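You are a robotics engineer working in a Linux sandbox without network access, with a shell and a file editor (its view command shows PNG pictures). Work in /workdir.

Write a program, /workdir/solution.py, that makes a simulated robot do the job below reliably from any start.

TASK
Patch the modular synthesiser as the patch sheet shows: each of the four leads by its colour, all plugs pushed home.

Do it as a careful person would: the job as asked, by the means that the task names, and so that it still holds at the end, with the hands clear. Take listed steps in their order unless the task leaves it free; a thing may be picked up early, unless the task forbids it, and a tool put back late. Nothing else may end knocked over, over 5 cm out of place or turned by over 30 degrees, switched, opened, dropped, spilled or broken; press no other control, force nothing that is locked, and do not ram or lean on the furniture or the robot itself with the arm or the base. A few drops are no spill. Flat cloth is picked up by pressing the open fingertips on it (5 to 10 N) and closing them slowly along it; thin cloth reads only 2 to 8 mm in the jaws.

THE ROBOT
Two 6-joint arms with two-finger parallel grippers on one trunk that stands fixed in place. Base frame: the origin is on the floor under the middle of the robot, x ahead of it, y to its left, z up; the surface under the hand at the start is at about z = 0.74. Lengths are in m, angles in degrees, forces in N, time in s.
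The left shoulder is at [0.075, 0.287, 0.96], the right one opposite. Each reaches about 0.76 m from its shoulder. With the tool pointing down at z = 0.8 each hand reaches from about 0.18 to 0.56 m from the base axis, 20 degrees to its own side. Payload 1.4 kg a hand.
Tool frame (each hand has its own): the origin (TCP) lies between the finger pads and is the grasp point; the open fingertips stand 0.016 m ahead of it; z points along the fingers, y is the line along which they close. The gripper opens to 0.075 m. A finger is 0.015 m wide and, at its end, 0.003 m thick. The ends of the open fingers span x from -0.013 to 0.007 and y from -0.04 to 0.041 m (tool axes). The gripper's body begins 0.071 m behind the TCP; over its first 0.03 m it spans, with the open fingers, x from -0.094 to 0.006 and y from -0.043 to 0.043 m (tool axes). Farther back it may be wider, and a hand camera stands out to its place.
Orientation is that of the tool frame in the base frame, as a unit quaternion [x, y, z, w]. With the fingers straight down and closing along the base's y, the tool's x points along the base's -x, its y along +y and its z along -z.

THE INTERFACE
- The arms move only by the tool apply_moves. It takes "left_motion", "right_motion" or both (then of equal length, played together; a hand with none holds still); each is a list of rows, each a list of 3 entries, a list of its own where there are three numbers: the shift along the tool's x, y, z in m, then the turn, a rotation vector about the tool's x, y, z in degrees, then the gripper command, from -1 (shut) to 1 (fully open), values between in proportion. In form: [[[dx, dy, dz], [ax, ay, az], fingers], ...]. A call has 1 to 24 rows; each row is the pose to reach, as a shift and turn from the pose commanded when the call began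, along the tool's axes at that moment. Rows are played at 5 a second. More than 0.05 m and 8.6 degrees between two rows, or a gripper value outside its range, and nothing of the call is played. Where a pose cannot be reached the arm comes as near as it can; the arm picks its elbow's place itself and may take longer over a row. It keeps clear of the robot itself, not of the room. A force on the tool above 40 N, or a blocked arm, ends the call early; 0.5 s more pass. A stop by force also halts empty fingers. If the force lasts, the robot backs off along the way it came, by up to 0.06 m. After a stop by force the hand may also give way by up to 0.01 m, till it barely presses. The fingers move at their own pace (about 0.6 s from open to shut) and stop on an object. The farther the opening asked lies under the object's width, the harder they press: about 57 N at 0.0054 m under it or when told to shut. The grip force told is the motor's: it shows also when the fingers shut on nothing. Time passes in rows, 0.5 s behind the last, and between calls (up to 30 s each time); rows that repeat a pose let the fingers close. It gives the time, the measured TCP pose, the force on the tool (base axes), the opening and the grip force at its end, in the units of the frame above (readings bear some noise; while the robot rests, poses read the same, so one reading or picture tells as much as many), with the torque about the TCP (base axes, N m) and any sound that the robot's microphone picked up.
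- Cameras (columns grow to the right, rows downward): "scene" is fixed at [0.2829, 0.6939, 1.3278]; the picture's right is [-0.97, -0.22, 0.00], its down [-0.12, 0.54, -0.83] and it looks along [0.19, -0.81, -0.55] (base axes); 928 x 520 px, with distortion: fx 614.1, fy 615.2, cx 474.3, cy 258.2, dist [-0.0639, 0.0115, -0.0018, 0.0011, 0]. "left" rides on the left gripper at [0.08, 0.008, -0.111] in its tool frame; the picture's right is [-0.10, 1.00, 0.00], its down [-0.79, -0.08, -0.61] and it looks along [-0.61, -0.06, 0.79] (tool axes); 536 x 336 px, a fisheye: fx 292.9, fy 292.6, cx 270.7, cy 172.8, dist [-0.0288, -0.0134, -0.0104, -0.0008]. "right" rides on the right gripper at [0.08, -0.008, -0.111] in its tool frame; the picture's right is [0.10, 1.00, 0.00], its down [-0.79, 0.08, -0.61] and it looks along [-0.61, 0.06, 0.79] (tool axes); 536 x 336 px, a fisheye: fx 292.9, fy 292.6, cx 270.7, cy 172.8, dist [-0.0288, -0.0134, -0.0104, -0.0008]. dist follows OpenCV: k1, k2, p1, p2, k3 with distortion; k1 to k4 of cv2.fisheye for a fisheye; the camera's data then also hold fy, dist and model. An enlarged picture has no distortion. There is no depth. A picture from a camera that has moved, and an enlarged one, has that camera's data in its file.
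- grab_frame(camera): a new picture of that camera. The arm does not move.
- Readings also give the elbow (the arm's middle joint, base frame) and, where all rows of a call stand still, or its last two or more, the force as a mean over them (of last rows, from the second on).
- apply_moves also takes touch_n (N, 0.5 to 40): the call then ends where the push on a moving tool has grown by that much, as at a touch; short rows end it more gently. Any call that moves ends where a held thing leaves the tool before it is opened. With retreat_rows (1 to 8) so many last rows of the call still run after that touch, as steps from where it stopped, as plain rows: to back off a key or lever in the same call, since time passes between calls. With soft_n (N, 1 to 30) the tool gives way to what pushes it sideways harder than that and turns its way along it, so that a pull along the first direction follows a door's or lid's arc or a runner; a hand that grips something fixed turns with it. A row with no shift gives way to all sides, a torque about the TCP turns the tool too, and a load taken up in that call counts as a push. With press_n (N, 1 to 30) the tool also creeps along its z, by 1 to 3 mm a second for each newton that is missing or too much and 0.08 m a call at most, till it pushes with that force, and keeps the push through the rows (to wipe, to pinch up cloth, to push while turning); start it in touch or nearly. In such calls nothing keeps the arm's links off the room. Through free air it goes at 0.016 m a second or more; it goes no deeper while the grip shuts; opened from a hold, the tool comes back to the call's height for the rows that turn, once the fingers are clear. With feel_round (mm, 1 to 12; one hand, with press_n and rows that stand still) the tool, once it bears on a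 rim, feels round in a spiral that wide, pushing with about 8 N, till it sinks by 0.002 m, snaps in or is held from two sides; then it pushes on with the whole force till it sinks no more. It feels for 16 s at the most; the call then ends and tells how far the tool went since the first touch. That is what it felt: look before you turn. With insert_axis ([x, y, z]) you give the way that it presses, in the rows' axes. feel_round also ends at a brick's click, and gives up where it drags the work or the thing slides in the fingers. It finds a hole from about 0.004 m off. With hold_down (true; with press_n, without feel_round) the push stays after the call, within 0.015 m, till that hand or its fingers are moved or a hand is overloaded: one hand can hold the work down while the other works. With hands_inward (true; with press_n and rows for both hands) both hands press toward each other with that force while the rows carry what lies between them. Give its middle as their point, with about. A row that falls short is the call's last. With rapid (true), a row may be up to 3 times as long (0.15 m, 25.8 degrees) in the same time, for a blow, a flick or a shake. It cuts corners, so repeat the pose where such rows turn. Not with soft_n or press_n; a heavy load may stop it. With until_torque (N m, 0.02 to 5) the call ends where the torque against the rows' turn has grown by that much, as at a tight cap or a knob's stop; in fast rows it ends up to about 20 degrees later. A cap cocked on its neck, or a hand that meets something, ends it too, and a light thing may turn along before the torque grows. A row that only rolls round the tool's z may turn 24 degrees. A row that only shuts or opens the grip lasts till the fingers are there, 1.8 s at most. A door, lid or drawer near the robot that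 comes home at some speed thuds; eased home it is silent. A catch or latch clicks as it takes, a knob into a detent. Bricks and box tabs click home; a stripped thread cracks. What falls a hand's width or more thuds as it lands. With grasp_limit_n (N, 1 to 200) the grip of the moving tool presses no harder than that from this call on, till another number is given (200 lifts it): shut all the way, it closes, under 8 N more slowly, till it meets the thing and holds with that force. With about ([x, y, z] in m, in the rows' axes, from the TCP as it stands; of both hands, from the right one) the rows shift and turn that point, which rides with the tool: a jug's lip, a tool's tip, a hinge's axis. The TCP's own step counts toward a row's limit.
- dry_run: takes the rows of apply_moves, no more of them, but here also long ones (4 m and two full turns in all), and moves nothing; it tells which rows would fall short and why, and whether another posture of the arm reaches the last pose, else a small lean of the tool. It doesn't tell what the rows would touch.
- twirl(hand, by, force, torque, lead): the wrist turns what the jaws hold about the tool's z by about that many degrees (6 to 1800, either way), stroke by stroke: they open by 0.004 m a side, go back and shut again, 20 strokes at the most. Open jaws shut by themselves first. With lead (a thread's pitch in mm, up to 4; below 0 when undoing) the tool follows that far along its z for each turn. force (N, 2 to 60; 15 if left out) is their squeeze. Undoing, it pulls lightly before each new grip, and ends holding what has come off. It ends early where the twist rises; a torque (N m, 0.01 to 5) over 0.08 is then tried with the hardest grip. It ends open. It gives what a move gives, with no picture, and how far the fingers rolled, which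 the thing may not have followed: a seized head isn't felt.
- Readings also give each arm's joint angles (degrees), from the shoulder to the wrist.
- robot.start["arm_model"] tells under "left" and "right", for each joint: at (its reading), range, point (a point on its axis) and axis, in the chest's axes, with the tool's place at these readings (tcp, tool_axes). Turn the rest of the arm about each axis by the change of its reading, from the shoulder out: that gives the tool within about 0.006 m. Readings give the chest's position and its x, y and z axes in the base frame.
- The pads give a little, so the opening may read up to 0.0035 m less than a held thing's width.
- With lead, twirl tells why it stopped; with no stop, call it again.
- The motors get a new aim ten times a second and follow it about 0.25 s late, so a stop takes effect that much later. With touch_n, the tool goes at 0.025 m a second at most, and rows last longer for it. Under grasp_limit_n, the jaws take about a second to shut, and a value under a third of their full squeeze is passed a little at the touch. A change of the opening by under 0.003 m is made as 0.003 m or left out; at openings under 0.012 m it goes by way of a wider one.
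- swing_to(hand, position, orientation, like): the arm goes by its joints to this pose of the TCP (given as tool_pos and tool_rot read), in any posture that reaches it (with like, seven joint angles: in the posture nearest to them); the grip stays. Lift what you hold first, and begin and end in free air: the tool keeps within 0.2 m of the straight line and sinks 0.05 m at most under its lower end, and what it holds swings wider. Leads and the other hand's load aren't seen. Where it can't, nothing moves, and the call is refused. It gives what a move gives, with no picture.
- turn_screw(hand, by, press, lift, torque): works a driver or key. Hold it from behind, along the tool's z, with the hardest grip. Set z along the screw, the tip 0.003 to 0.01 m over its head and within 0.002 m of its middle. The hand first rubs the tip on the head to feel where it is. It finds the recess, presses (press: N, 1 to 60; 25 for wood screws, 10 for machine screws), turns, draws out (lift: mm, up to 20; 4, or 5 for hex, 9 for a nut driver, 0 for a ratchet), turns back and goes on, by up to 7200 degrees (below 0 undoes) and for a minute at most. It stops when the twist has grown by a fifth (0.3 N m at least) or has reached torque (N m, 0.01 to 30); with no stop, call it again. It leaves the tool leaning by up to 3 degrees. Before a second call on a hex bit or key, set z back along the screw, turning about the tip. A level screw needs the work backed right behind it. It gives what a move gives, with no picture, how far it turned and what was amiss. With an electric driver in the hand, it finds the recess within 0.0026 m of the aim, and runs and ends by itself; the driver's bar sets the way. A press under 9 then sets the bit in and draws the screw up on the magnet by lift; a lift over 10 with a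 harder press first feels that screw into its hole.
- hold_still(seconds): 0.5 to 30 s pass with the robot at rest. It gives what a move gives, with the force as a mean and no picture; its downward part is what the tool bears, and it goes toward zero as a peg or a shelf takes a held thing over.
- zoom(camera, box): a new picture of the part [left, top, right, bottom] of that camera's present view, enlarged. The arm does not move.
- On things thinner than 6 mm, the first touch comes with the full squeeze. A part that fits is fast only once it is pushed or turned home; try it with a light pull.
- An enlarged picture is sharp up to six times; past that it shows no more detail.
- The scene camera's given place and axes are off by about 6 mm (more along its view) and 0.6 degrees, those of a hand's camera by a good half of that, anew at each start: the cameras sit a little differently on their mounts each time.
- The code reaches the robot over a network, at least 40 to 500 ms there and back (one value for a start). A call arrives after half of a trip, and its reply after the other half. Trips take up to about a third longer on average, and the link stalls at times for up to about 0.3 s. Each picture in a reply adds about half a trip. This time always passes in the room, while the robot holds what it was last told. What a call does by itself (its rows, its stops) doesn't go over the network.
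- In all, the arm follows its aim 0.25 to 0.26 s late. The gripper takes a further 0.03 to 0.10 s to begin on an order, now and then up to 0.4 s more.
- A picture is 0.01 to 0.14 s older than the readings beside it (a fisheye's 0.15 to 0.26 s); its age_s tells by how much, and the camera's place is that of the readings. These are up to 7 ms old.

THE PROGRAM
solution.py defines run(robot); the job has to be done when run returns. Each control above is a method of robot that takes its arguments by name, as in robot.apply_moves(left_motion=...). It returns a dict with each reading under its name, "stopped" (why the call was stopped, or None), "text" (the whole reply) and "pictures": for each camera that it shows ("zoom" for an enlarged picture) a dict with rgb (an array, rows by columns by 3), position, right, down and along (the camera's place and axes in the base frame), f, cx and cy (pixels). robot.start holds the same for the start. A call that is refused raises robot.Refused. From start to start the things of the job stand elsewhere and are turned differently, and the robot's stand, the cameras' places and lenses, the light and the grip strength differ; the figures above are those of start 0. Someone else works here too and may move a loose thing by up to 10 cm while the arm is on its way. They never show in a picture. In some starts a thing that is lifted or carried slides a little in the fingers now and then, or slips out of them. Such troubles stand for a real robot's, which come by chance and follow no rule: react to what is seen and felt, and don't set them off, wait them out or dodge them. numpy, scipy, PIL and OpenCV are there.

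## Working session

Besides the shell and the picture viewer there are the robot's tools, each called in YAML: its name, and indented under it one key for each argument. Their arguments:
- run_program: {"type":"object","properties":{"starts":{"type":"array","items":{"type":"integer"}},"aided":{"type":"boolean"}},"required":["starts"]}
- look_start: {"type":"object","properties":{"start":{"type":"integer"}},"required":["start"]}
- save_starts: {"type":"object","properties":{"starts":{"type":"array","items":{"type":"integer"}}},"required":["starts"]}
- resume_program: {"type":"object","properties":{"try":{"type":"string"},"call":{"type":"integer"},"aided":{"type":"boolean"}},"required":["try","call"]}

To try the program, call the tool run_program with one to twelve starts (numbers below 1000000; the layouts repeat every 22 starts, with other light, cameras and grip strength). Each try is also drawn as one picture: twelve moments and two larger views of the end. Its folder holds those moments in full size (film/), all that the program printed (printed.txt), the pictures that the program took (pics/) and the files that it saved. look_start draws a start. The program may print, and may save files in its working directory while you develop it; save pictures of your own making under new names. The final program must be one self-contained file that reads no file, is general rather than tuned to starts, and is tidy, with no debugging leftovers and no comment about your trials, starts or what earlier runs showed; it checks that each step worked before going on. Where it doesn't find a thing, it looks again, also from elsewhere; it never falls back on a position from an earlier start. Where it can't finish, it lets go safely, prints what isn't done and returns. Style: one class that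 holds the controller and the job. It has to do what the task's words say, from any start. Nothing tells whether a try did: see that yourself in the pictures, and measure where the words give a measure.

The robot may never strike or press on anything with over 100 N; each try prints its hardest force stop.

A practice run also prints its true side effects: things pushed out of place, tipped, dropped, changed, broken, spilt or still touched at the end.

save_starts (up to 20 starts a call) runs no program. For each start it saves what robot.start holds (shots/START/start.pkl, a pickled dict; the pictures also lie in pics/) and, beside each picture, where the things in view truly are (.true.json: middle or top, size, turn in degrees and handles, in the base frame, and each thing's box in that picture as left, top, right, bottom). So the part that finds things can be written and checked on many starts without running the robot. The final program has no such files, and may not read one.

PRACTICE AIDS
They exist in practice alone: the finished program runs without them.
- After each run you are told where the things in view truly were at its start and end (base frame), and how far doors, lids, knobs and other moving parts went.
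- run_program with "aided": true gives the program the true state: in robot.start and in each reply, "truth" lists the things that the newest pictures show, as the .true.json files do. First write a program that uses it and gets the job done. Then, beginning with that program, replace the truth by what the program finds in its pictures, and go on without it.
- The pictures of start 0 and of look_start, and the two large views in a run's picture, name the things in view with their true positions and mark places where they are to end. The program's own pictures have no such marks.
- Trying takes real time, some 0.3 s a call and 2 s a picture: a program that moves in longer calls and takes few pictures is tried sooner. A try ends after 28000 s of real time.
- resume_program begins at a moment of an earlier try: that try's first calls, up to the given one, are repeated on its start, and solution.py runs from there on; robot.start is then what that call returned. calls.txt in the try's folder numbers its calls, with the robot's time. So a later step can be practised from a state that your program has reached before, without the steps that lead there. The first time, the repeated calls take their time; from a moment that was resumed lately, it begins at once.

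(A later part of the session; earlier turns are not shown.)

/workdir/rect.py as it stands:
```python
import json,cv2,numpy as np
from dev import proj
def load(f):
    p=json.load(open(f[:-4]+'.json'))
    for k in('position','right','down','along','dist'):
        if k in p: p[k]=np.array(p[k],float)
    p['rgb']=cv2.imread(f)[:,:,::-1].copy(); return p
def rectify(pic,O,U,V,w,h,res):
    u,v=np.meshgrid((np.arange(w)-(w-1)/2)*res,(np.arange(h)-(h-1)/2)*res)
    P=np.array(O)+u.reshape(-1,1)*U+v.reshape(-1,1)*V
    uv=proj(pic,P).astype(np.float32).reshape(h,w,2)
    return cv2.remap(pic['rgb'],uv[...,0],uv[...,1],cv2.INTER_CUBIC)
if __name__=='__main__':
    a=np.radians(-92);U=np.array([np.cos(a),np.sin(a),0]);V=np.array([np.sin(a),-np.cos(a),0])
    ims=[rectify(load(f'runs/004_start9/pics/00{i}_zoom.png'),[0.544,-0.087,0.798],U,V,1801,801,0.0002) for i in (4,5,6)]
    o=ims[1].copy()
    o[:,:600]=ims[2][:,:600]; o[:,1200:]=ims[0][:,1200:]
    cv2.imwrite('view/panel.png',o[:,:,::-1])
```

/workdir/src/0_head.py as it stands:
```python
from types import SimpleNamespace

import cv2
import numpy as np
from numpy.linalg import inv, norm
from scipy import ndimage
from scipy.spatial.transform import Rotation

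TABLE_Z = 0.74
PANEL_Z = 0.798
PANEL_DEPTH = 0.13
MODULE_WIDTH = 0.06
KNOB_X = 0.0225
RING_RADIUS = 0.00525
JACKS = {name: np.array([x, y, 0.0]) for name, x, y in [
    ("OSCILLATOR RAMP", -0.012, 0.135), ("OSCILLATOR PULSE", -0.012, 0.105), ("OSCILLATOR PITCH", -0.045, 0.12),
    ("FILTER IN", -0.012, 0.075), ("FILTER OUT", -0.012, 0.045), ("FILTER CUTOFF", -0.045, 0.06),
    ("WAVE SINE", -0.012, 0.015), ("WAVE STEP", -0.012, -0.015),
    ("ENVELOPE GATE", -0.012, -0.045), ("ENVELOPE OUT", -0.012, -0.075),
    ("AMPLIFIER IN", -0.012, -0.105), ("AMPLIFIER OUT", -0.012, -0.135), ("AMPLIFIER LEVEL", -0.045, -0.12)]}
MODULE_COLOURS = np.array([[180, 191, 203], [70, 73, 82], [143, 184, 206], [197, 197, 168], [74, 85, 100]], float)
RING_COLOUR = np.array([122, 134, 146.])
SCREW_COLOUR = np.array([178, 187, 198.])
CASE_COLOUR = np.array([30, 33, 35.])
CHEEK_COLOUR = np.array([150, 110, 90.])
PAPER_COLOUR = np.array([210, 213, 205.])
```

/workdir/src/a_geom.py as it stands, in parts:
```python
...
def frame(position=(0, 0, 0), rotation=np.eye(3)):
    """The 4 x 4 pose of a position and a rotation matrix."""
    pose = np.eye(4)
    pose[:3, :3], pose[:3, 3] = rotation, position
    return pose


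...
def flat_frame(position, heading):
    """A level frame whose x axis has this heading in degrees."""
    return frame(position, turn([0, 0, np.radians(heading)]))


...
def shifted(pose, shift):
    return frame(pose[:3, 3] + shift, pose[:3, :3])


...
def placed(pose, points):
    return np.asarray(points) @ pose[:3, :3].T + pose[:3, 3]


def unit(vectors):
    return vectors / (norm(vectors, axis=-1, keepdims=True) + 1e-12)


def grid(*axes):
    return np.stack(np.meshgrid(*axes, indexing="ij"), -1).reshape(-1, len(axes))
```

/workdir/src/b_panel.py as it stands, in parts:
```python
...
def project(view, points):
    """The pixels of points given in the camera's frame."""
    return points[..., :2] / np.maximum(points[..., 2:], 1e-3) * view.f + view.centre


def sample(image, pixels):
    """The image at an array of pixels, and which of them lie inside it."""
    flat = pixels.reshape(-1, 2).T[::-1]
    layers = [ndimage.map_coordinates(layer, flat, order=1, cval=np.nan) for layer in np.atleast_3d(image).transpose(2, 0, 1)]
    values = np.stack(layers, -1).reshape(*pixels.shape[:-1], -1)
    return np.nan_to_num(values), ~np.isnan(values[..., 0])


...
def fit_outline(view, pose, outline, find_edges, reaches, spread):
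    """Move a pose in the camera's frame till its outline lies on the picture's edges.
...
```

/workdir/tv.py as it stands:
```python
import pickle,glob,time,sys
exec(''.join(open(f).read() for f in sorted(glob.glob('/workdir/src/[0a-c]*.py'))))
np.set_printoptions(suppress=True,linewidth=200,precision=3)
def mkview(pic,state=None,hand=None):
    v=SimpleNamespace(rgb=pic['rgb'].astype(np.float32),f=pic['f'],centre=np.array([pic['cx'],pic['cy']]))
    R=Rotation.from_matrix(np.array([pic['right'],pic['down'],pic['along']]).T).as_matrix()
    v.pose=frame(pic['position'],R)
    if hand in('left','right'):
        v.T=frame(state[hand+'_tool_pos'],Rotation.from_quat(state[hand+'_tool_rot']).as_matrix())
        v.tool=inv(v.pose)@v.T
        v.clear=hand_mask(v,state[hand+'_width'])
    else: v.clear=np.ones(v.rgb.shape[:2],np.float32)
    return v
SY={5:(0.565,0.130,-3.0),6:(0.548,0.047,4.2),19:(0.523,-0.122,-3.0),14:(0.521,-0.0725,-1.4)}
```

View /workdir/view/m1.png

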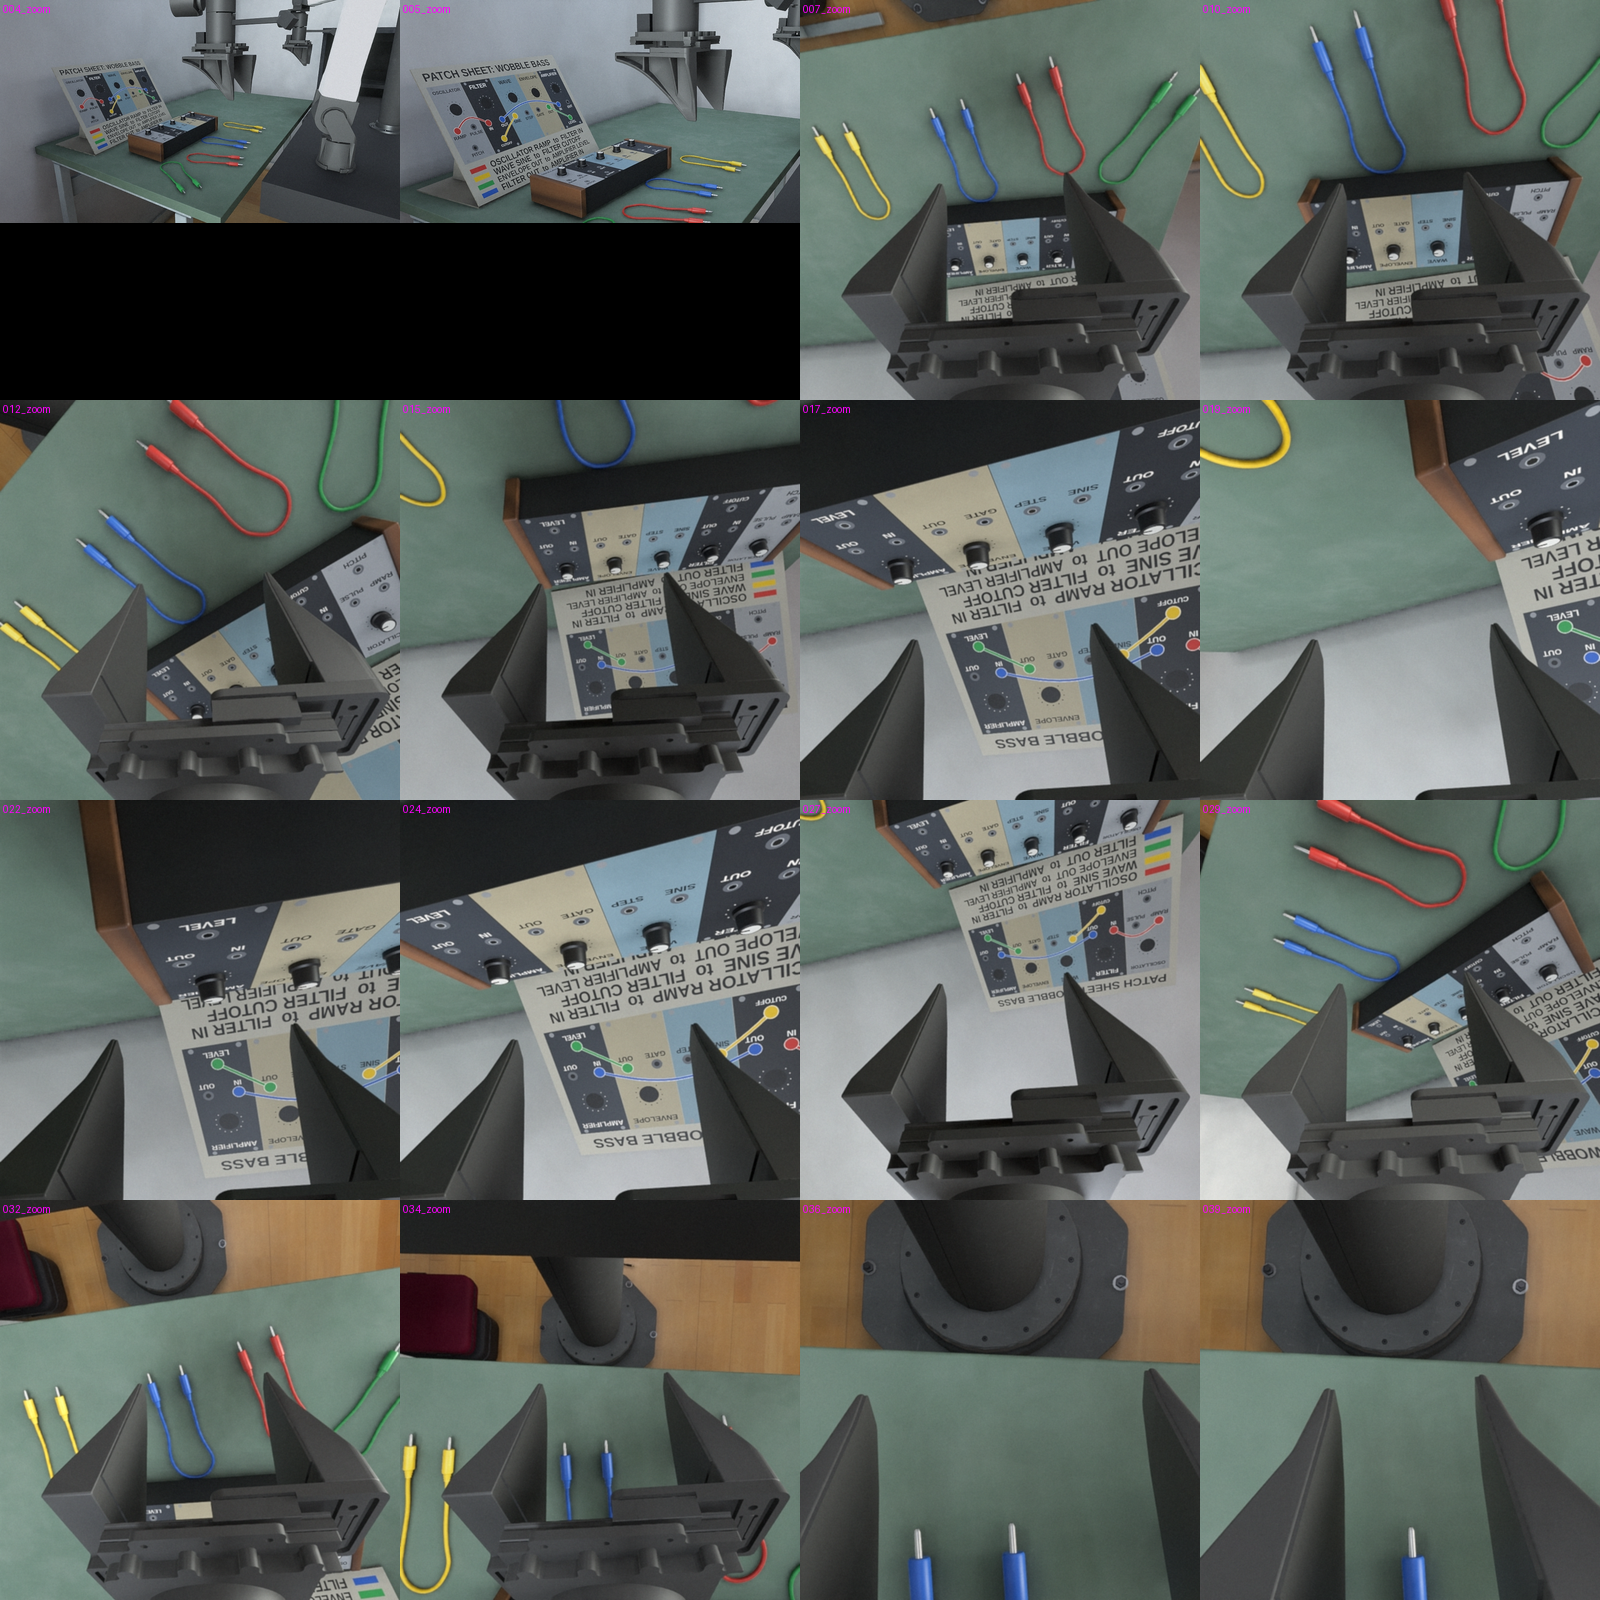

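View /workdir/view/m.png

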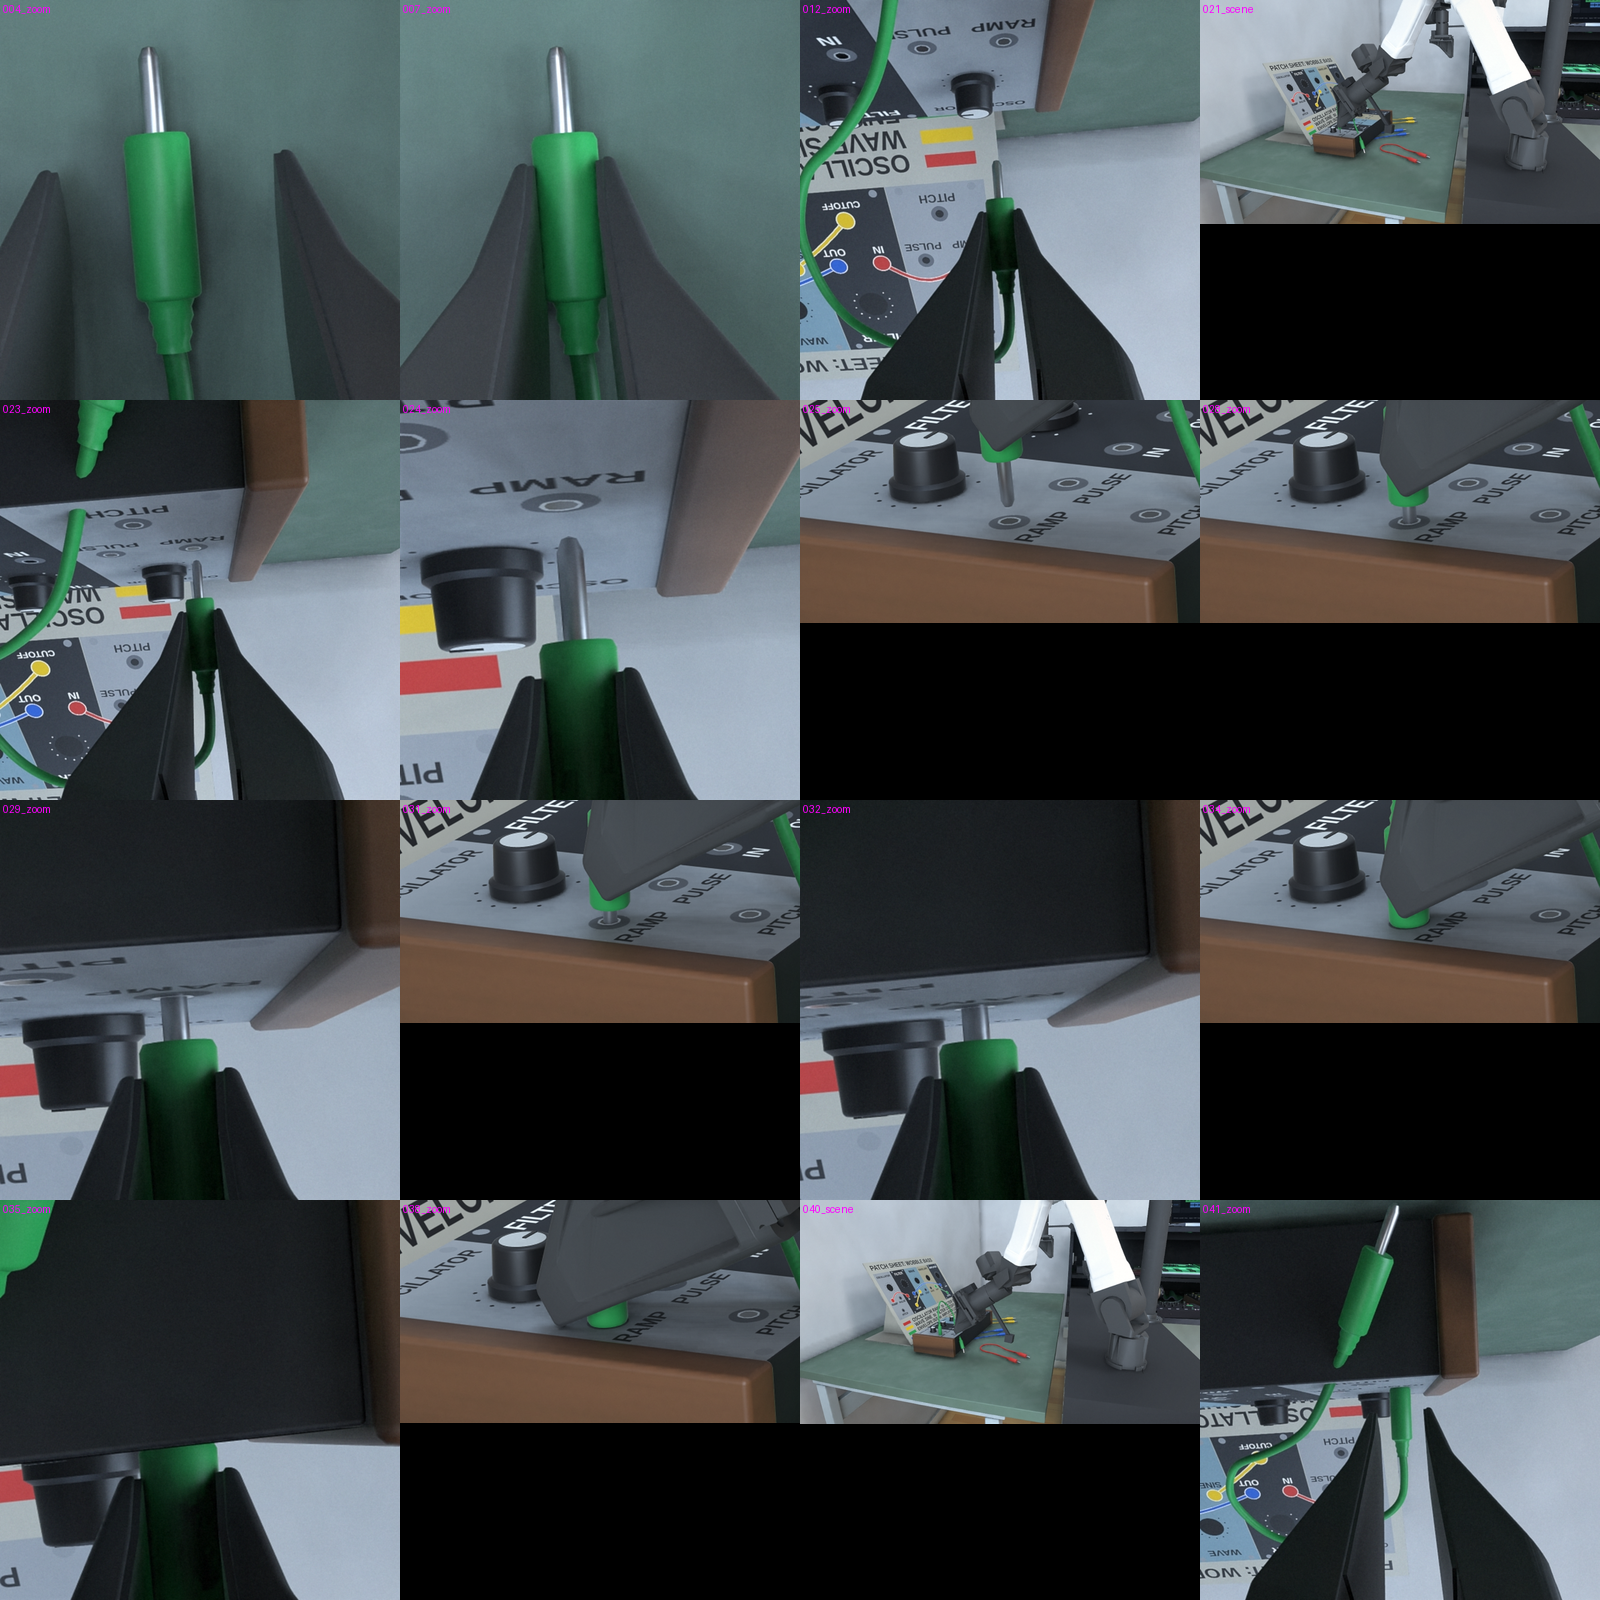

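```bash
cd /workdir; cat t1.py | head -40; python - <<'E'
import pickle,numpy as np,json
L=pickle.load(open('runs/006_start5/log.pkl','rb'))
for r in L['log'][:18]:
    p=r['pic']; print(r['tag'],r['hand'],p['rgb'].shape,round(p['f']),round(p['cx']),round(p['cy']),p['position'],p['right'])
print(L['log'][3]['state'])
print(L['log'][3]['truth'])
print(L['start']['arm_model'])
print({k:v for k,v in L['start']['pictures']['left'].items() if k!='rgb'})
E
```

```text
from tv import *
res=[];ims=[]
for s in SY:
    L=pickle.load(open(f'runs/006_start{s}/log.pkl','rb'))
    S=flat_frame([*SY[s][:2],PANEL_Z],SY[s][2])
    for e in L['log']:
        if e['tag'] not in('panel',):continue
        v=mkview(e['pic'],e['state'],e['hand']);t=time.time()
        G=inv(v.pose)@S
        P=match_panel(v,scattered(G,[0.003,0.01,0.05],1500,np.random.default_rng(1)),True)
        im=(v.rgb*(0.6+0.4*v.clear[...,None])).astype(np.uint8)
        if P is None: print(s,e['hand'],'none');ims.append(im);continue
        P,rings,n=fit_panel(v,P,True,(2,))
        C=S@inv(P); T=C@v.tool
        print(s,e['hand'],rings,n,'%.1fs'%(time.time()-t),'tcp err',((T[:3,3]-v.T[:3,3])*1000).round(1),'rot',np.degrees(turn_vector(T[:3,:3]@v.T[:3,:3].T)).round(1))
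        res.append(dict(s=s,hand=e['hand'],P=P,S=S,tool=v.tool,T=v.T,q=e['state'][e['hand']+'_joint angles'],n=n,rings=rings,cmd=e['cmd'][e['hand']],model=L['start']['arm_model'][e['hand']]))
        for p in project(v,placed(P,panel_edges(True)[0])): cv2.circle(im,tuple(np.clip(p,-99,999).round().astype(int)),1,(255,0,0),-1)
        ims.append(im)
pickle.dump(res,open('cal.pkl','wb'))
cv2.imwrite('view/m.png',np.vstack([np.hstack([cv2.resize(i,(400,400)) for i in ims[k:k+4]]) for k in (0,4,26)])[:,:,::-1])
scene scene (518, 928, 3) 602 476 256 [0.0481 0.8229 1.0967] [-0.862  -0.5069  0.    ]
sheet scene (518, 928, 3) 946 584 317 [0.0481 0.8229 1.0967] [-0.862  -0.5069  0.    ]
panel left (536, 536, 3) 332 269 279 [0.249  0.1278 1.0921] [ 0.0979  0.9951 -0.0069]
panel left (536, 536, 3) 332 269 279 [0.3385 0.1067 1.0307] [ 0.096   0.9953 -0.0057]
panel left (536, 536, 3) 332 269 279 [0.371  0.1765 1.0242] [ 0.578   0.8158 -0.018 ]
panel left (536, 536, 3) 332 269 279 [0.325  0.0577 0.9753] [0.0813 0.9955 0.0504]
panel left (536, 536, 3) 473 270 367 [0.3463 0.1302 0.9049] [0.2265 0.971  0.0776]
panel left (536, 536, 3) 473 270 367 [0.3596 0.0152 0.8865] [0.4715 0.8783 0.0795]
panel left (536, 536, 3) 473 270 367 [0.3625 0.0076 0.8668] [0.0668 0.9948 0.0769]
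panel left (536, 536, 3) 473 270 367 [0.347  0.1308 0.904 ] [0.2255 0.9709 0.0803]
panel left (536, 536, 3) 332 269 279 [0.2667 0.1326 1.0237] [0.2309 0.9697 0.0801]
panel left (536, 536, 3) 332 269 279 [0.2965 0.2793 0.9965] [0.7074 0.7059 0.036 ]
panel left (536, 536, 3) 332 269 279 [0.2825 0.1079 1.0628] [ 0.0902  0.9956 -0.027 ]
table left (536, 536, 3) 332 269 279 [0.2847 0.0789 0.9997] [-0.0944  0.9937 -0.0618]
fingers left (536, 536, 3) 755 270 335 [0.2847 0.0789 0.9997] [-0.0944  0.9937 -0.0617]
fingers left (536, 536, 3) 755 270 335 [0.284  0.0788 0.9989] [-0.0992  0.9933 -0.0604]
fingers left (536, 536, 3) 755 270 335 [0.2837 0.0789 0.9982] [-0.0988  0.9933 -0.06  ]
panel right (536, 536, 3) 332 269 279 [ 0.2493 -0.1293  1.0922] [-0.0997  0.9951  0.0024]
{'stopped': None, 'text': "time: 10.7\nleft_tool_pos: [0.4197, 0.0985, 0.9196]\nleft_tool_rot: [-0.001, 1.0, -0.003, 0.002]\nleft_force: [-4.2, 1.6, -1.0]\nleft_ft_torque: [-0.02, 0.0, 0.05]\nleft_width: 0.0749\nleft_finger_force: 0.0\nleft_joint angles: [26.4, 42.2, 0.0, 60.6, 76.8, 89.7, 26.5]\nleft_elbow: [0.2369, 0.212, 1.1558]\nright_tool_pos: [0.2397, -0.3612, 0.9999]\nright_tool_rot: [0.0, 1.0, -0.007, 0.001]\nright_force: [0.1, 0.6, -0.4]\nright_ft_torque: [-0.04, 0.01, -0.05]\nright_width: 0.0749\nright_finger_force: 0.1\nright_joint angles: [-14.7, -8.9, 0.0, 108.3, 80.3, 90.8, -14.7]\nright_elbow: [0.0399, -0.2949, 1.221]\nleft joints allow a turn about the tool's z of: [150.0, -90.0]\nchest position: [0.0, 0.0001, 0.9602]\nchest axes: [[1.0, 0.0, 0.0], [0.0, 1.0, 0.0], [0.0, 0.0, 1.0]]", 'time': 10.7, 'left_tool_pos': [0.4197, 0.0985, 0.9196], 'left_tool_rot': [-0.001, 1.0, -0.003, 0.002], 'left_force': [-4.2, 1.6, -1.0], 'left_ft_torque': [-0.02, 0.0, 0.05], 'left_width': 0.0749, 'left_finger_force':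 0.0, 'left_joint angles': [26.4, 42.2, 0.0, 60.6, 76.8, 89.7, 26.5], 'left_elbow': [0.2369, 0.212, 1.1558], 'right_tool_pos': [0.2397, -0.3612, 0.9999], 'right_tool_rot': [0.0, 1.0, -0.007, 0.001], 'right_force': [0.1, 0.6, -0.4], 'right_ft_torque': [-0.04, 0.01, -0.05], 'right_width': 0.0749, 'right_finger_force': 0.1, 'right_joint angles': [-14.7, -8.9, 0.0, 108.3, 80.3, 90.8, -14.7], 'right_elbow': [0.0399, -0.2949, 1.221], "left joints allow a turn about the tool's z of": [150.0, -90.0], 'chest position': [0.0, 0.0001, 0.9602], 'chest axes': [[1.0, 0.0, 0.0], [0.0, 1.0, 0.0], [0.0, 0.0, 1.0]]}
[{'name': 'red synthesiser lead', 'centre': [0.408, 0.205, 0.743], 'corners': [[0.35, 0.164, 0.745], [0.461, 0.205, 0.742], [0.445, 0.24, 0.742], [0.337, 0.206, 0.745]], 'top_z': 0.745}, {'name': 'red patch plug', 'centre': [0.314, 0.199, 0.745], 'size': [0.011, 0.011, 0.048], 'yaw': -73.0, 'tilt': 90, 'foot_top_z': [0.74, 0.751]}, {'name': 'red patch plug', 'centre': [0.327, 0.157, 0.745], 'size': [0.011, 0.011, 0.048], 'yaw': -73.0, 'tilt': 90, 'foot_top_z': [0.74, 0.751]}, {'name': 'yellow synthesiser lead', 'centre': [0.446, -0.12, 0.743], 'corners': [[0.498, -0.138, 0.742], [0.499, -0.105, 0.742], [0.379, -0.097, 0.745], [0.378, -0.141, 0.745]], 'top_z': 0.745}, {'name': 'yellow patch plug', 'centre': [0.355, -0.096, 0.745], 'size': [0.011, 0.011, 0.048], 'yaw': -91.0, 'tilt': 90, 'foot_top_z': [0.74, 0.751]}, {'name': 'yellow patch plug', 'centre': [0.354, -0.14, 0.745], 'size': [0.011, 0.011, 0.048], 'yaw': -91.0, 'tilt': 90, 'foot_top_z': [0.74, 0.751]}, {'name': 'green synthesiser lead', 'centre': [0.442, 0.314, 0.743], 'corners': [[0.475, 0.273, 0.742], [0.493, 0.307, 0.742], [0.395, 0.368, 0.745], [0.373, 0.33, 0.745]], 'top_z': 0.745}, {'name': 'green patch plug',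 'centre': [0.374, 0.38, 0.745], 'size': [0.011, 0.011, 0.048], 'yaw': -120.0, 'tilt': 90, 'foot_top_z': [0.74, 0.751]}, {'name': 'green patch plug', 'centre': [0.352, 0.342, 0.745], 'size': [0.011, 0.011, 0.048], 'yaw': -120.0, 'tilt': 90, 'foot_top_z': [0.74, 0.751]}, {'name': 'blue synthesiser lead', 'centre': [0.441, 0.066, 0.743], 'corners': [[0.377, 0.036, 0.745], [0.49, 0.054, 0.742], [0.484, 0.095, 0.742], [0.372, 0.079, 0.745]], 'top_z': 0.745}, {'name': 'blue patch plug', 'centre': [0.348, 0.076, 0.745], 'size': [0.011, 0.011, 0.048], 'yaw': -83.0, 'tilt': 90, 'foot_top_z': [0.74, 0.751]}, {'name': 'blue patch plug', 'centre': [0.353, 0.033, 0.745], 'size': [0.011, 0.011, 0.048], 'yaw': -83.0, 'tilt': 90, 'foot_top_z': [0.74, 0.751]}, {'name': 'envelope knob', 'centre': [0.584, 0.069, 0.805], 'handles': [[0.584, 0.069, 0.808]], 'moves': 'turns', 'axis': [0.0, 0.0, -1.0], 'pivot': [0.584, 0.069, 0.798], 'now': -0.0, 'shut_open': [-135.0, 135.0]}, {'name': 'wave knob', 'centre': [0.587, 0.129, 0.805], 'handles': [[0.587, 0.129, 0.808]], 'moves': 'turns', 'axis': [0.0, 0.0, -1.0], 'pivot': [0.587, 0.129, 0.798], 'now': -0.0, 'shut_open': [-135.0, 135.0]}, {'name': 'modular synthesiser', 'centre': [0.565, 0.13, 0.77], 'size': [0.328, 0.138, 0.06], 'yaw': -93.0, 'tilt': 0, 'foot_top_z': [0.74, 0.8]}, {'name': 'amplifier knob', 'centre': [0.582, 0.009, 0.805], 'handles': [[0.582, 0.009, 0.808]], 'moves': 'turns', 'axis': [0.0, 0.0, -1.0], 'pivot': [0.582, 0.009, 0.798], 'now': -0.0, 'shut_open': [-135.0, 135.0]}]
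{'left': {'at': [10.11, 5.19, 0.0, 98.9, 75.91, 90.02, 10.18], 'range': [[-148.0, 173.0], [-88.0, 118.0], [0.0, 0.0], [2.0, 175.0], [-88.0, 88.0], [2.0, 178.0], [-118.0, 118.0]], 'point': [[0.06, 0.3, -0.0409], [0.0797, 0.2965, 0.0], [0.0797, 0.2965, 0.0], [0.1032, 0.2923, 0.2629], [0.3515, 0.248, 0.2615], [0.3904, 0.2411, 0.1875], [0.3515, 0.248, 0.1522]], 'axis': [[0.0, 0.0, -1.0], [0.1755, 0.9845, 0.0], [0.0, 0.0, 0.0], [0.1755, 0.9845, 0.0], [0.1755, 0.9845, 0.0], [0.9845, -0.1755, 0.0001], [-0.0002, -0.0003, 1.0]], 'slides': [False, False, False, False, False, False, False], 'tcp': [0.3076, 0.248, 0.0212], 'tool_axes': [[-1.0, -0.0013, -0.0002], [-0.0013, 1.0, 0.0003], [0.0002, 0.0003, -1.0]]}, 'right': {'at': [46.61, 22.22, 0.0, 77.84, 79.99, 90.22, 46.55], 'range': [[-148.0, 173.0], [-88.0, 118.0], [0.0, 0.0], [2.0, 175.0], [-88.0, 88.0], [2.0, 178.0], [-118.0, 118.0]], 'point': [[0.06, -0.3, -0.0409], [0.0737, -0.2854, 0.0], [0.0737, -0.2854, 0.0], [0.1423, -0.2129, 0.2444], [0.3152, -0.03, 0.2607], [0.3423, -0.0014, 0.1867], [0.3153, -0.0302, 0.1514]], 'axis': [[0.0, 0.0, 1.0], [-0.7267, 0.687, 0.0], [0.0, 0.0, 0.0], [-0.7267, 0.687, 0.0], [-0.7267, 0.687, 0.0], [-0.687, -0.7267, 0.0009], [0.0022, -0.0033, -1.0]], 'slides': [False, False, False, False, False, False, False], 'tcp': [0.2716, -0.0307, 0.0203], 'tool_axes': [[-1.0, -0.0011, -0.0022], [-0.0011, 1.0, -0.0033], [0.0022, -0.0033, -1.0]]}}
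{'position': array([0.2272, 0.2555, 1.0923]), 'right': array([0.0965, 0.9953, 0.0018]), 'down': array([ 0.7873, -0.0775,  0.6118]), 'along': array([ 0.6091, -0.0576, -0.791 ]), 'f': 292.9, 'cx': 270.7, 'cy': 172.8, 'fy': 292.6, 'dist': array([-0.0288, -0.0134, -0.0104, -0.0008]), 'model': 'fisheye', 'age_s': 0.236}
```

```bash
cd /workdir; cat > t6.py <<'E'
from tv import *
# colour statistics of the plugs and the table in the scene pictures of all starts
import json
from rect import load
from dev import proj
for s in range(0,23,2):
    p=load(f'shots/{s}/pics/000_scene.png'); T=json.load(open(f'shots/{s}/pics/000_scene.true.json'))['things']
    out=[]
    for c in('red','yellow','green','blue'):
        px=[]
        for t in T:
            if t['name']==c+' patch plug':
                l,tp,r,b=t['box']; a=p['rgb'][tp:b+1,l:r+1].reshape(-1,3).astype(float)
                ch=a/a.sum(1,keepdims=True)
                d=dict(red=[1,-.5,-.5],yellow=[.5,.5,-1],green=[-.8,1,-.2],blue=[-.8,-.2,1])[c]
                k=np.argsort(ch@d)[-len(a)//5:]; px.append(np.median(a[k],0))
                tab=np.median(p['rgb'][max(0,tp-15):b+15,max(0,l-15):r+15].reshape(-1,3),0)
        if px: out.append('%s %s'%(c[0],np.mean(px,0).round().astype(int)))
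    print(s,*out,'table',tab)
E
python t6.py
```

```text
0 r [210  78  72] y [227 211  73] g [ 72 186 111] b [ 59 112 205] table [ 83. 109. 106.]
2 r [192  64  60] y [187 169  43] g [ 58 168  96] b [ 38  78 157] table [ 84. 113. 111.]
4 r [182  70  67] y [187 160  56] g [ 68 163  96] b [ 58  98 181] table [ 95. 117. 110.]
6 r [113  40  38] y [132 114  32] g [26 65 39] b [ 23  47 102] table [ 85. 106. 107.]
8 r [143  52  48] y [151 129  37] g [31 78 43] b [ 29  57 115] table [ 92. 111. 102.]
10 r [97 34 31] y [124 108  28] g [24 68 37] b [22 46 91] table [116. 134. 131.]Traceback (most recent call last):
  File "/workdir/t6.py", line 13, in <module>
    l,tp,r,b=t['box']; a=p['rgb'][tp:b+1,l:r+1].reshape(-1,3).astype(float)
             ~^^^^^^^
KeyError: 'box'
```

```bash
cd /workdir; cat > t7.py <<'E'
from tv import *
ims=[]
for s in SY:
    L=pickle.load(open(f'runs/006_start{s}/log.pkl','rb'))
    row=[]
    for e in L['log']:
        if e['tag']!='fingers':continue
        v=mkview(e['pic'],e['state'],e['hand']); w=e['state'][e['hand']+'_width']
        if w<0.03: continue
        for sg in(-1,1):
            p=project(v,placed(v.tool,[0.007,sg*(w/2+0.0015),0.016]))
            c=cv2.getRectSubPix(v.rgb,(100,130),(float(p[0]),float(p[1])+25))
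            c=cv2.resize(c,None,fx=2,fy=2,interpolation=cv2.INTER_CUBIC)
            cv2.circle(c,(100,80),2,(255,0,0),-1)
            row.append(c)
        print(s,e['hand'],w,v.tool[:3,3],inv(v.tool)[:3,3])
    ims.append(np.hstack(row))
cv2.imwrite('view/m.png',np.clip(np.vstack(ims)*1.4,0,255)[:,:,::-1])
E
python t7.py
```

```text
5 left 0.0749 [ 0.    -0.004  0.138] [ 0.081  0.007 -0.111]
5 left 0.0381 [ 0.    -0.004  0.138] [ 0.081  0.008 -0.111]
5 right 0.0749 [ 0.001 -0.004  0.137] [ 0.081 -0.009 -0.111]
5 right 0.0381 [ 0.001 -0.004  0.137] [ 0.081 -0.009 -0.111]
6 left 0.075 [ 0.    -0.004  0.138] [ 0.081  0.008 -0.111]
6 left 0.0381 [-0.    -0.004  0.138] [ 0.081  0.008 -0.111]
6 right 0.075 [ 0.001 -0.002  0.137] [ 0.082 -0.009 -0.11 ]
6 right 0.0381 [ 0.001 -0.002  0.138] [ 0.082 -0.009 -0.11 ]
19 left 0.075 [-0.    -0.004  0.138] [ 0.081  0.008 -0.112]
19 left 0.038 [ 0.    -0.004  0.138] [ 0.081  0.008 -0.111]
19 right 0.075 [-0.001 -0.003  0.137] [ 0.082 -0.007 -0.11 ]
19 right 0.038 [-0.001 -0.002  0.137] [ 0.082 -0.007 -0.11 ]
14 left 0.075 [-0.    -0.004  0.138] [ 0.081  0.008 -0.112]
14 left 0.038 [-0.    -0.004  0.138] [ 0.081  0.008 -0.111]
14 right 0.075 [-0.002 -0.003  0.138] [ 0.082 -0.006 -0.111]
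14 right 0.038 [-0.002 -0.003  0.138] [ 0.082 -0.007 -0.11 ][ WARN:0@0.312] global loadsave.cpp:1063 imwrite_ Unsupported depth image for selected encoder is fallbacked to CV_8U.
```

View /workdir/view/m.png

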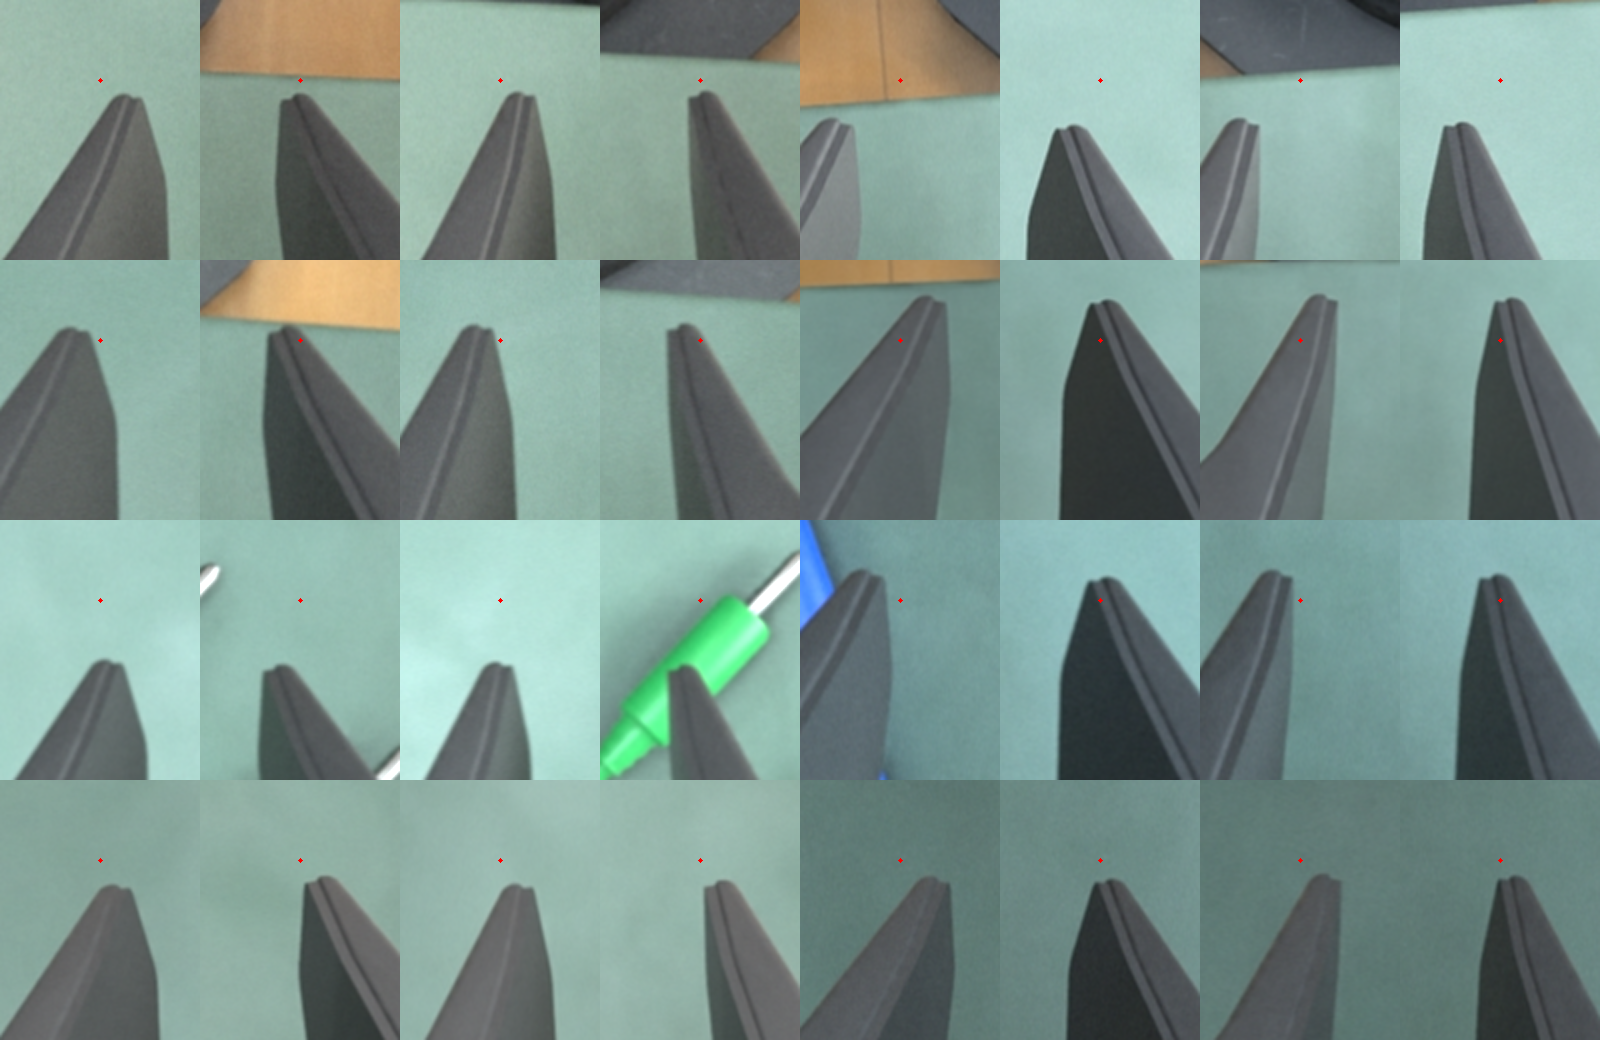

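```bash
cd /workdir; cat > src/c_plugs.py <<'E'


# ---------------------------------------------------------------- the fingers

FINGER_EDGE = [0.0029, 0.42]


def finger_edges(width):
    """Points on the outline of the two fingertips as their camera sees them, the directions out of it and across both."""
    outer = [[0.005, FINGER_EDGE[0] + FINGER_EDGE[1] * (0.016 - z), z, 0, 1, FINGER_EDGE[1], 1, 0, 0] for z in np.linspace(0.003, 0.0145, 24)]
    inner = [[x, 0, 0.016, 0, -1, 0, 0, 0, 1] for x in np.linspace(-0.007, 0.004, 16)]
    end = [[0.006, y, 0.016, 0, 0, 1, 1, 0, 0] for y in np.linspace(0.0012, 0.002, 4)]
    one = np.array(outer + inner + end) + np.eye(9)[1] * width / 2
    return np.split(np.vstack([one, one * np.tile([1, -1, 1], 3)]), 3, axis=1)


def fit_fingers(view, width):
    """The tool's pose in its camera's frame, from the open fingertips; None if they don't stand out."""
    points, outward, across = finger_edges(width)
    grey = cv2.GaussianBlur(view.rgb.mean(2), (0, 0), 1.5)
    shifts = grid(*[np.arange(-0.012, 0.0121, 0.0005)] * 2, [-0.006, -0.003, 0, 0.003, 0.006])
    inside, outside = (sample(grey, project(view, placed(view.tool, points + gap * outward) + shifts[:, None]))[0][..., 0]
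                       for gap in (-0.0007, 0.0007))
    best = shifts[np.argmax(np.clip((outside - inside) / (outside + inside + 10), -0.1, 0.15).sum(1))]

    def outline(trial):
        return placed(trial, points), (outward @ trial[:3, :3].T, across @ trial[:3, :3].T)

    def find_edges(pixels, normals, reach):
        return falling_edges(-np.log(grey + 10), pixels, normals, reach, 0.06)

    pose, seen = fit_outline(view, shifted(view.tool, best), outline, find_edges, (5, 3, 2), [0.01] * 3 + [1e-4] * 3)
    return pose if seen.mean() > 0.8 else None


# ---------------------------------------------------------------- the plugs

def tint_of(rgb, colour):
    """About 1 where a picture has a lead's colour, and under a half elsewhere."""
    red, green, blue = np.moveaxis((rgb + 3) / (rgb.sum(-1, keepdims=True) + 9), -1, 0)
    if colour == "red":
        return (red - green - 0.03) / 0.34
    if colour == "yellow":
        return (np.minimum(red, green) - blue - 0.09) / 0.2
    if colour == "green":
        return (green - np.maximum(red + 0.075, blue)) / 0.19
    return (blue - green) / 0.28


def falling_edges(field, pixels, normals, reach, least):
    """How far along each normal a field falls most steeply; nan where it hardly falls."""
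    half = int(np.ceil(reach))
    span = np.arange(-half - 2, half + 3.0)
    lines = pixels[:, None] + span[:, None] * normals[:, None]
    profile, inside = sample(field, np.stack([lines + k * normals[:, None, ::-1] * [1, -1] for k in (-1, 0, 1)]))
    profile = profile.mean(0)[..., 0]
    fall = profile[:, :-2] - profile[:, 2:]
    best = np.argmax(fall[:, 1:-1], 1) + 1
    before, at, after = (fall[np.arange(len(best)), best + k] for k in (-1, 0, 1))
    gaps = span[best + 1] + 0.5 * (after - before) / np.maximum(2 * at - before - after, 1e-6)
    return np.where(inside.all((0, 2)) & (at > least) & (at >= np.maximum(before, after)), gaps, np.nan)


def on_table(view, pixels, height):
    """Where the rays through these pixels come down to a height over the table."""
    rays = np.c_[(pixels - view.centre) / view.f, np.ones(len(pixels))] @ view.pose[:3, :3].T
    reach = (view.pose[2, 3] - TABLE_Z - height) / np.maximum(-rays[:, 2:], 1e-3)
    return view.pose[:3, 3] + reach * rays


def plug_outline(pose):
    """A plug's coloured outline as a camera at the origin sees it. The pose's x runs from the barrel's face to the cable."""
    axis, face = pose[:3, 0], pose[:3, 3]
    toward = unit((face @ axis) * axis - face)
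    sideways = np.cross(axis, toward)
    along, radius, slope = np.tile(PLUG_SIDES, (2, 1)).T[..., None]
    cosine = np.clip((slope * (face @ axis + along) + radius) / -(face @ toward), -0.95, 0.95)
    radial = cosine * toward + np.sqrt(1 - cosine ** 2) * np.repeat([1, -1], len(PLUG_SIDES))[:, None] * sideways
    normals = unit(radial + slope * axis)
    points = face + along * axis + radius * radial
    rim_along, rim_radius, rim_side, rim_way = np.vstack([PLUG_RIMS, PLUG_RIMS * [1, 1, -1, 1]]).T[..., None]
    near = np.sign(rim_way * (face @ axis + rim_along))
    rim_radial = rim_side / rim_radius * sideways + near * np.sqrt(1 - (rim_side / rim_radius) ** 2) * toward
    return (np.vstack([points, face + rim_along * axis + rim_radius * rim_radial]),
            (np.vstack([normals, rim_way * axis]), np.vstack([points, rim_radial])))


def fit_plug(view, tint, pose, reaches, spread):
    """A plug's exact pose in the camera's frame from a near one, and the share of its outline that confirms it."""
    def find_edges(pixels, normals, reach):
        return falling_edges(tint, pixels, normals, reach, 0.15)

    pose, seen = fit_outline(view, pose, plug_outline, find_edges, reaches, spread)
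    return pose, seen.mean()


def lying_plugs(view, colour):
    """The poses, in the base frame, of the plugs of a colour that lie on the table in a view; the clearest first."""
    tint = tint_of(view.rgb, colour)
    marked = np.clip(2 * tint - 0.5, 0, 1) * view.clear
    cells = on_table(view, np.argwhere(marked > 0.5)[:, ::-1], BARREL_RADIUS)
    cells = np.unique(np.round(cells[norm(cells[:, :2] - [0.35, 0], axis=1) < 0.6] / 0.002), axis=0) * 0.002
    cells[:, 2] = TABLE_Z + BARREL_RADIUS

    def marks(points):
        return sample(marked, project(view, placed(inv(view.pose), points)))[0][..., 0]

    cells = cells[marks(cells[:, None] + grid(*[[-0.0025, 0, 0.0025]] * 2, [0])).mean(1) > 0.75][:2000]
    parts = [(grid(np.linspace(-0.011, 0.011, 6), [-0.0033, 0, 0.0033], [0]), 1.0),
             (grid(np.linspace(-0.010, 0.010, 4), [-0.0085, 0.0085], [0]), -0.6),
             (grid([-0.016, -0.02], [-0.003, 0, 0.003], [0]), -0.5),
             (grid([0.016, 0.02, 0.024], [0], [0]), 0.3),
             (grid([0.017, 0.021], [-0.0055, 0.0055], [0]), -0.3)]
    headings = np.arange(0, 360, 10)
    scores = np.array([sum(weight * marks(cells[:, None] + placed(flat_frame(0, heading), points)).mean(1)
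                           for points, weight in parts) for heading in headings])
    plugs = []
    while scores.size and scores.max() > 0.85 and len(plugs) < 3:
        heading, cell = np.unravel_index(np.argmax(scores), scores.shape)
        scores[:, norm(cells - cells[cell], axis=1) < 0.009] = 0
        guess = inv(view.pose) @ flat_frame(cells[cell], headings[heading]) @ frame([-BARREL_LENGTH / 2, 0, 0])
        reaches = np.maximum(np.array([0.003, 0.0015, 0.0007]) * view.f / guess[2, 3], 2)
        pose, share = fit_plug(view, tint, guess, reaches, [0.01, 0.01, 0.001, 1e-4, 0.02, 0.3])
        pose = view.pose @ pose
        if share > 0.6 and all(norm(middle_of(pose) - middle_of(other)) > 0.008 for other in plugs):
            plugs.append(pose)
    return plugs


def middle_of(plug):
    return placed(plug, [BARREL_LENGTH / 2, 0, 0])
E
cat >> src/0_head.py <<'E'

COLOURS = ("red", "blue", "yellow", "green")
PIN_LENGTH = 0.014
BARREL_LENGTH = 0.026
BARREL_RADIUS = 0.0051
# A plug's outline. Sides: distance from the barrel's face, radius, taper. Rims: distance, radius, offset, facing.
PLUG_SIDES = np.array([[along, BARREL_RADIUS, 0] for along in np.linspace(0.002, 0.0245, 16)]
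                      + [[0.0006, 0.00485, -0.4], [0.0275, 0.0034, 0], [0.0287, 0.0034, 0], [0.031, 0.003, 0]])
PLUG_RIMS = np.array([[0, 0.00455, side, -1] for side in np.linspace(0.0021, 0.0039, 6)]
                     + [[0.026, 0.0047, side, 1] for side in (0.0038, 0.004, 0.0042)])
E
cat > t8.py <<'E'
from tv import *
from scipy.optimize import least_squares
V=[]
for s in SY:
    L=pickle.load(open(f'runs/006_start{s}/log.pkl','rb'))
    for e in L['log']:
        if e['tag']!='fingers':continue
        v=mkview(e['pic'],e['state'],e['hand']); w=e['state'][e['hand']+'_width']
        t=time.time();P=fit_fingers(v,w)
        print(s,e['hand'],w,None if P is None else ((P[:3,3]-v.tool[:3,3])*1e3).round(2),round(time.time()-t,2))
        if P is not None: V.append((v,w,P))
R=[]
for v,w,P in V:
    pts,o,a=finger_edges(w); pp=placed(P,pts); px=project(v,pp)
    al=project(v,pp+1e-5*np.cross(o,a)@P[:3,:3].T)-px; n=unit(al[:,::-1]*[1,-1]); n*=np.sign(np.sum(n*(project(v,pp+1e-5*o@P[:3,:3].T)-px),1,keepdims=True))
    grey=cv2.GaussianBlur(v.rgb.mean(2),(0,0),1.5)
    R.append(falling_edges(-np.log(grey+10),px,n,4,0.06))
R=np.array(R).reshape(len(V),2,-1); W=np.array([w for _,w,_ in V])
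for w in(0.075,0.038,0.015):
    print(w,np.nanmedian(R[abs(W-w)<0.005],(0,1)).round(1))
E
python t8.py
```

```text
5 left 0.0749 None 0.16
5 left 0.0381 None 0.11
5 left 0.015 None 0.12
5 right 0.0749 None 0.11
5 right 0.0381 None 0.11
5 right 0.015 None 0.11
6 left 0.075 None 0.12
6 left 0.0381 None 0.11
6 left 0.015 None 0.11
6 right 0.075 None 0.1
6 right 0.0381 None 0.11
6 right 0.015 None 0.11
19 left 0.075 None 0.1
19 left 0.038 None 0.11
19 left 0.015 None 0.1
19 right 0.075 None 0.1
19 right 0.038 None 0.1
19 right 0.015 None 0.11
14 left 0.075 None 0.1
14 left 0.038 None 0.1
14 left 0.015 None 0.1
14 right 0.075 None 0.1
14 right 0.038 None 0.11
14 right 0.015 None 0.1Traceback (most recent call last):
  File "/workdir/t8.py", line 18, in <module>
    R=np.array(R).reshape(len(V),2,-1); W=np.array([w for _,w,_ in V])
ValueError: cannot reshape array of size 0 into shape (0,2,newaxis)
```

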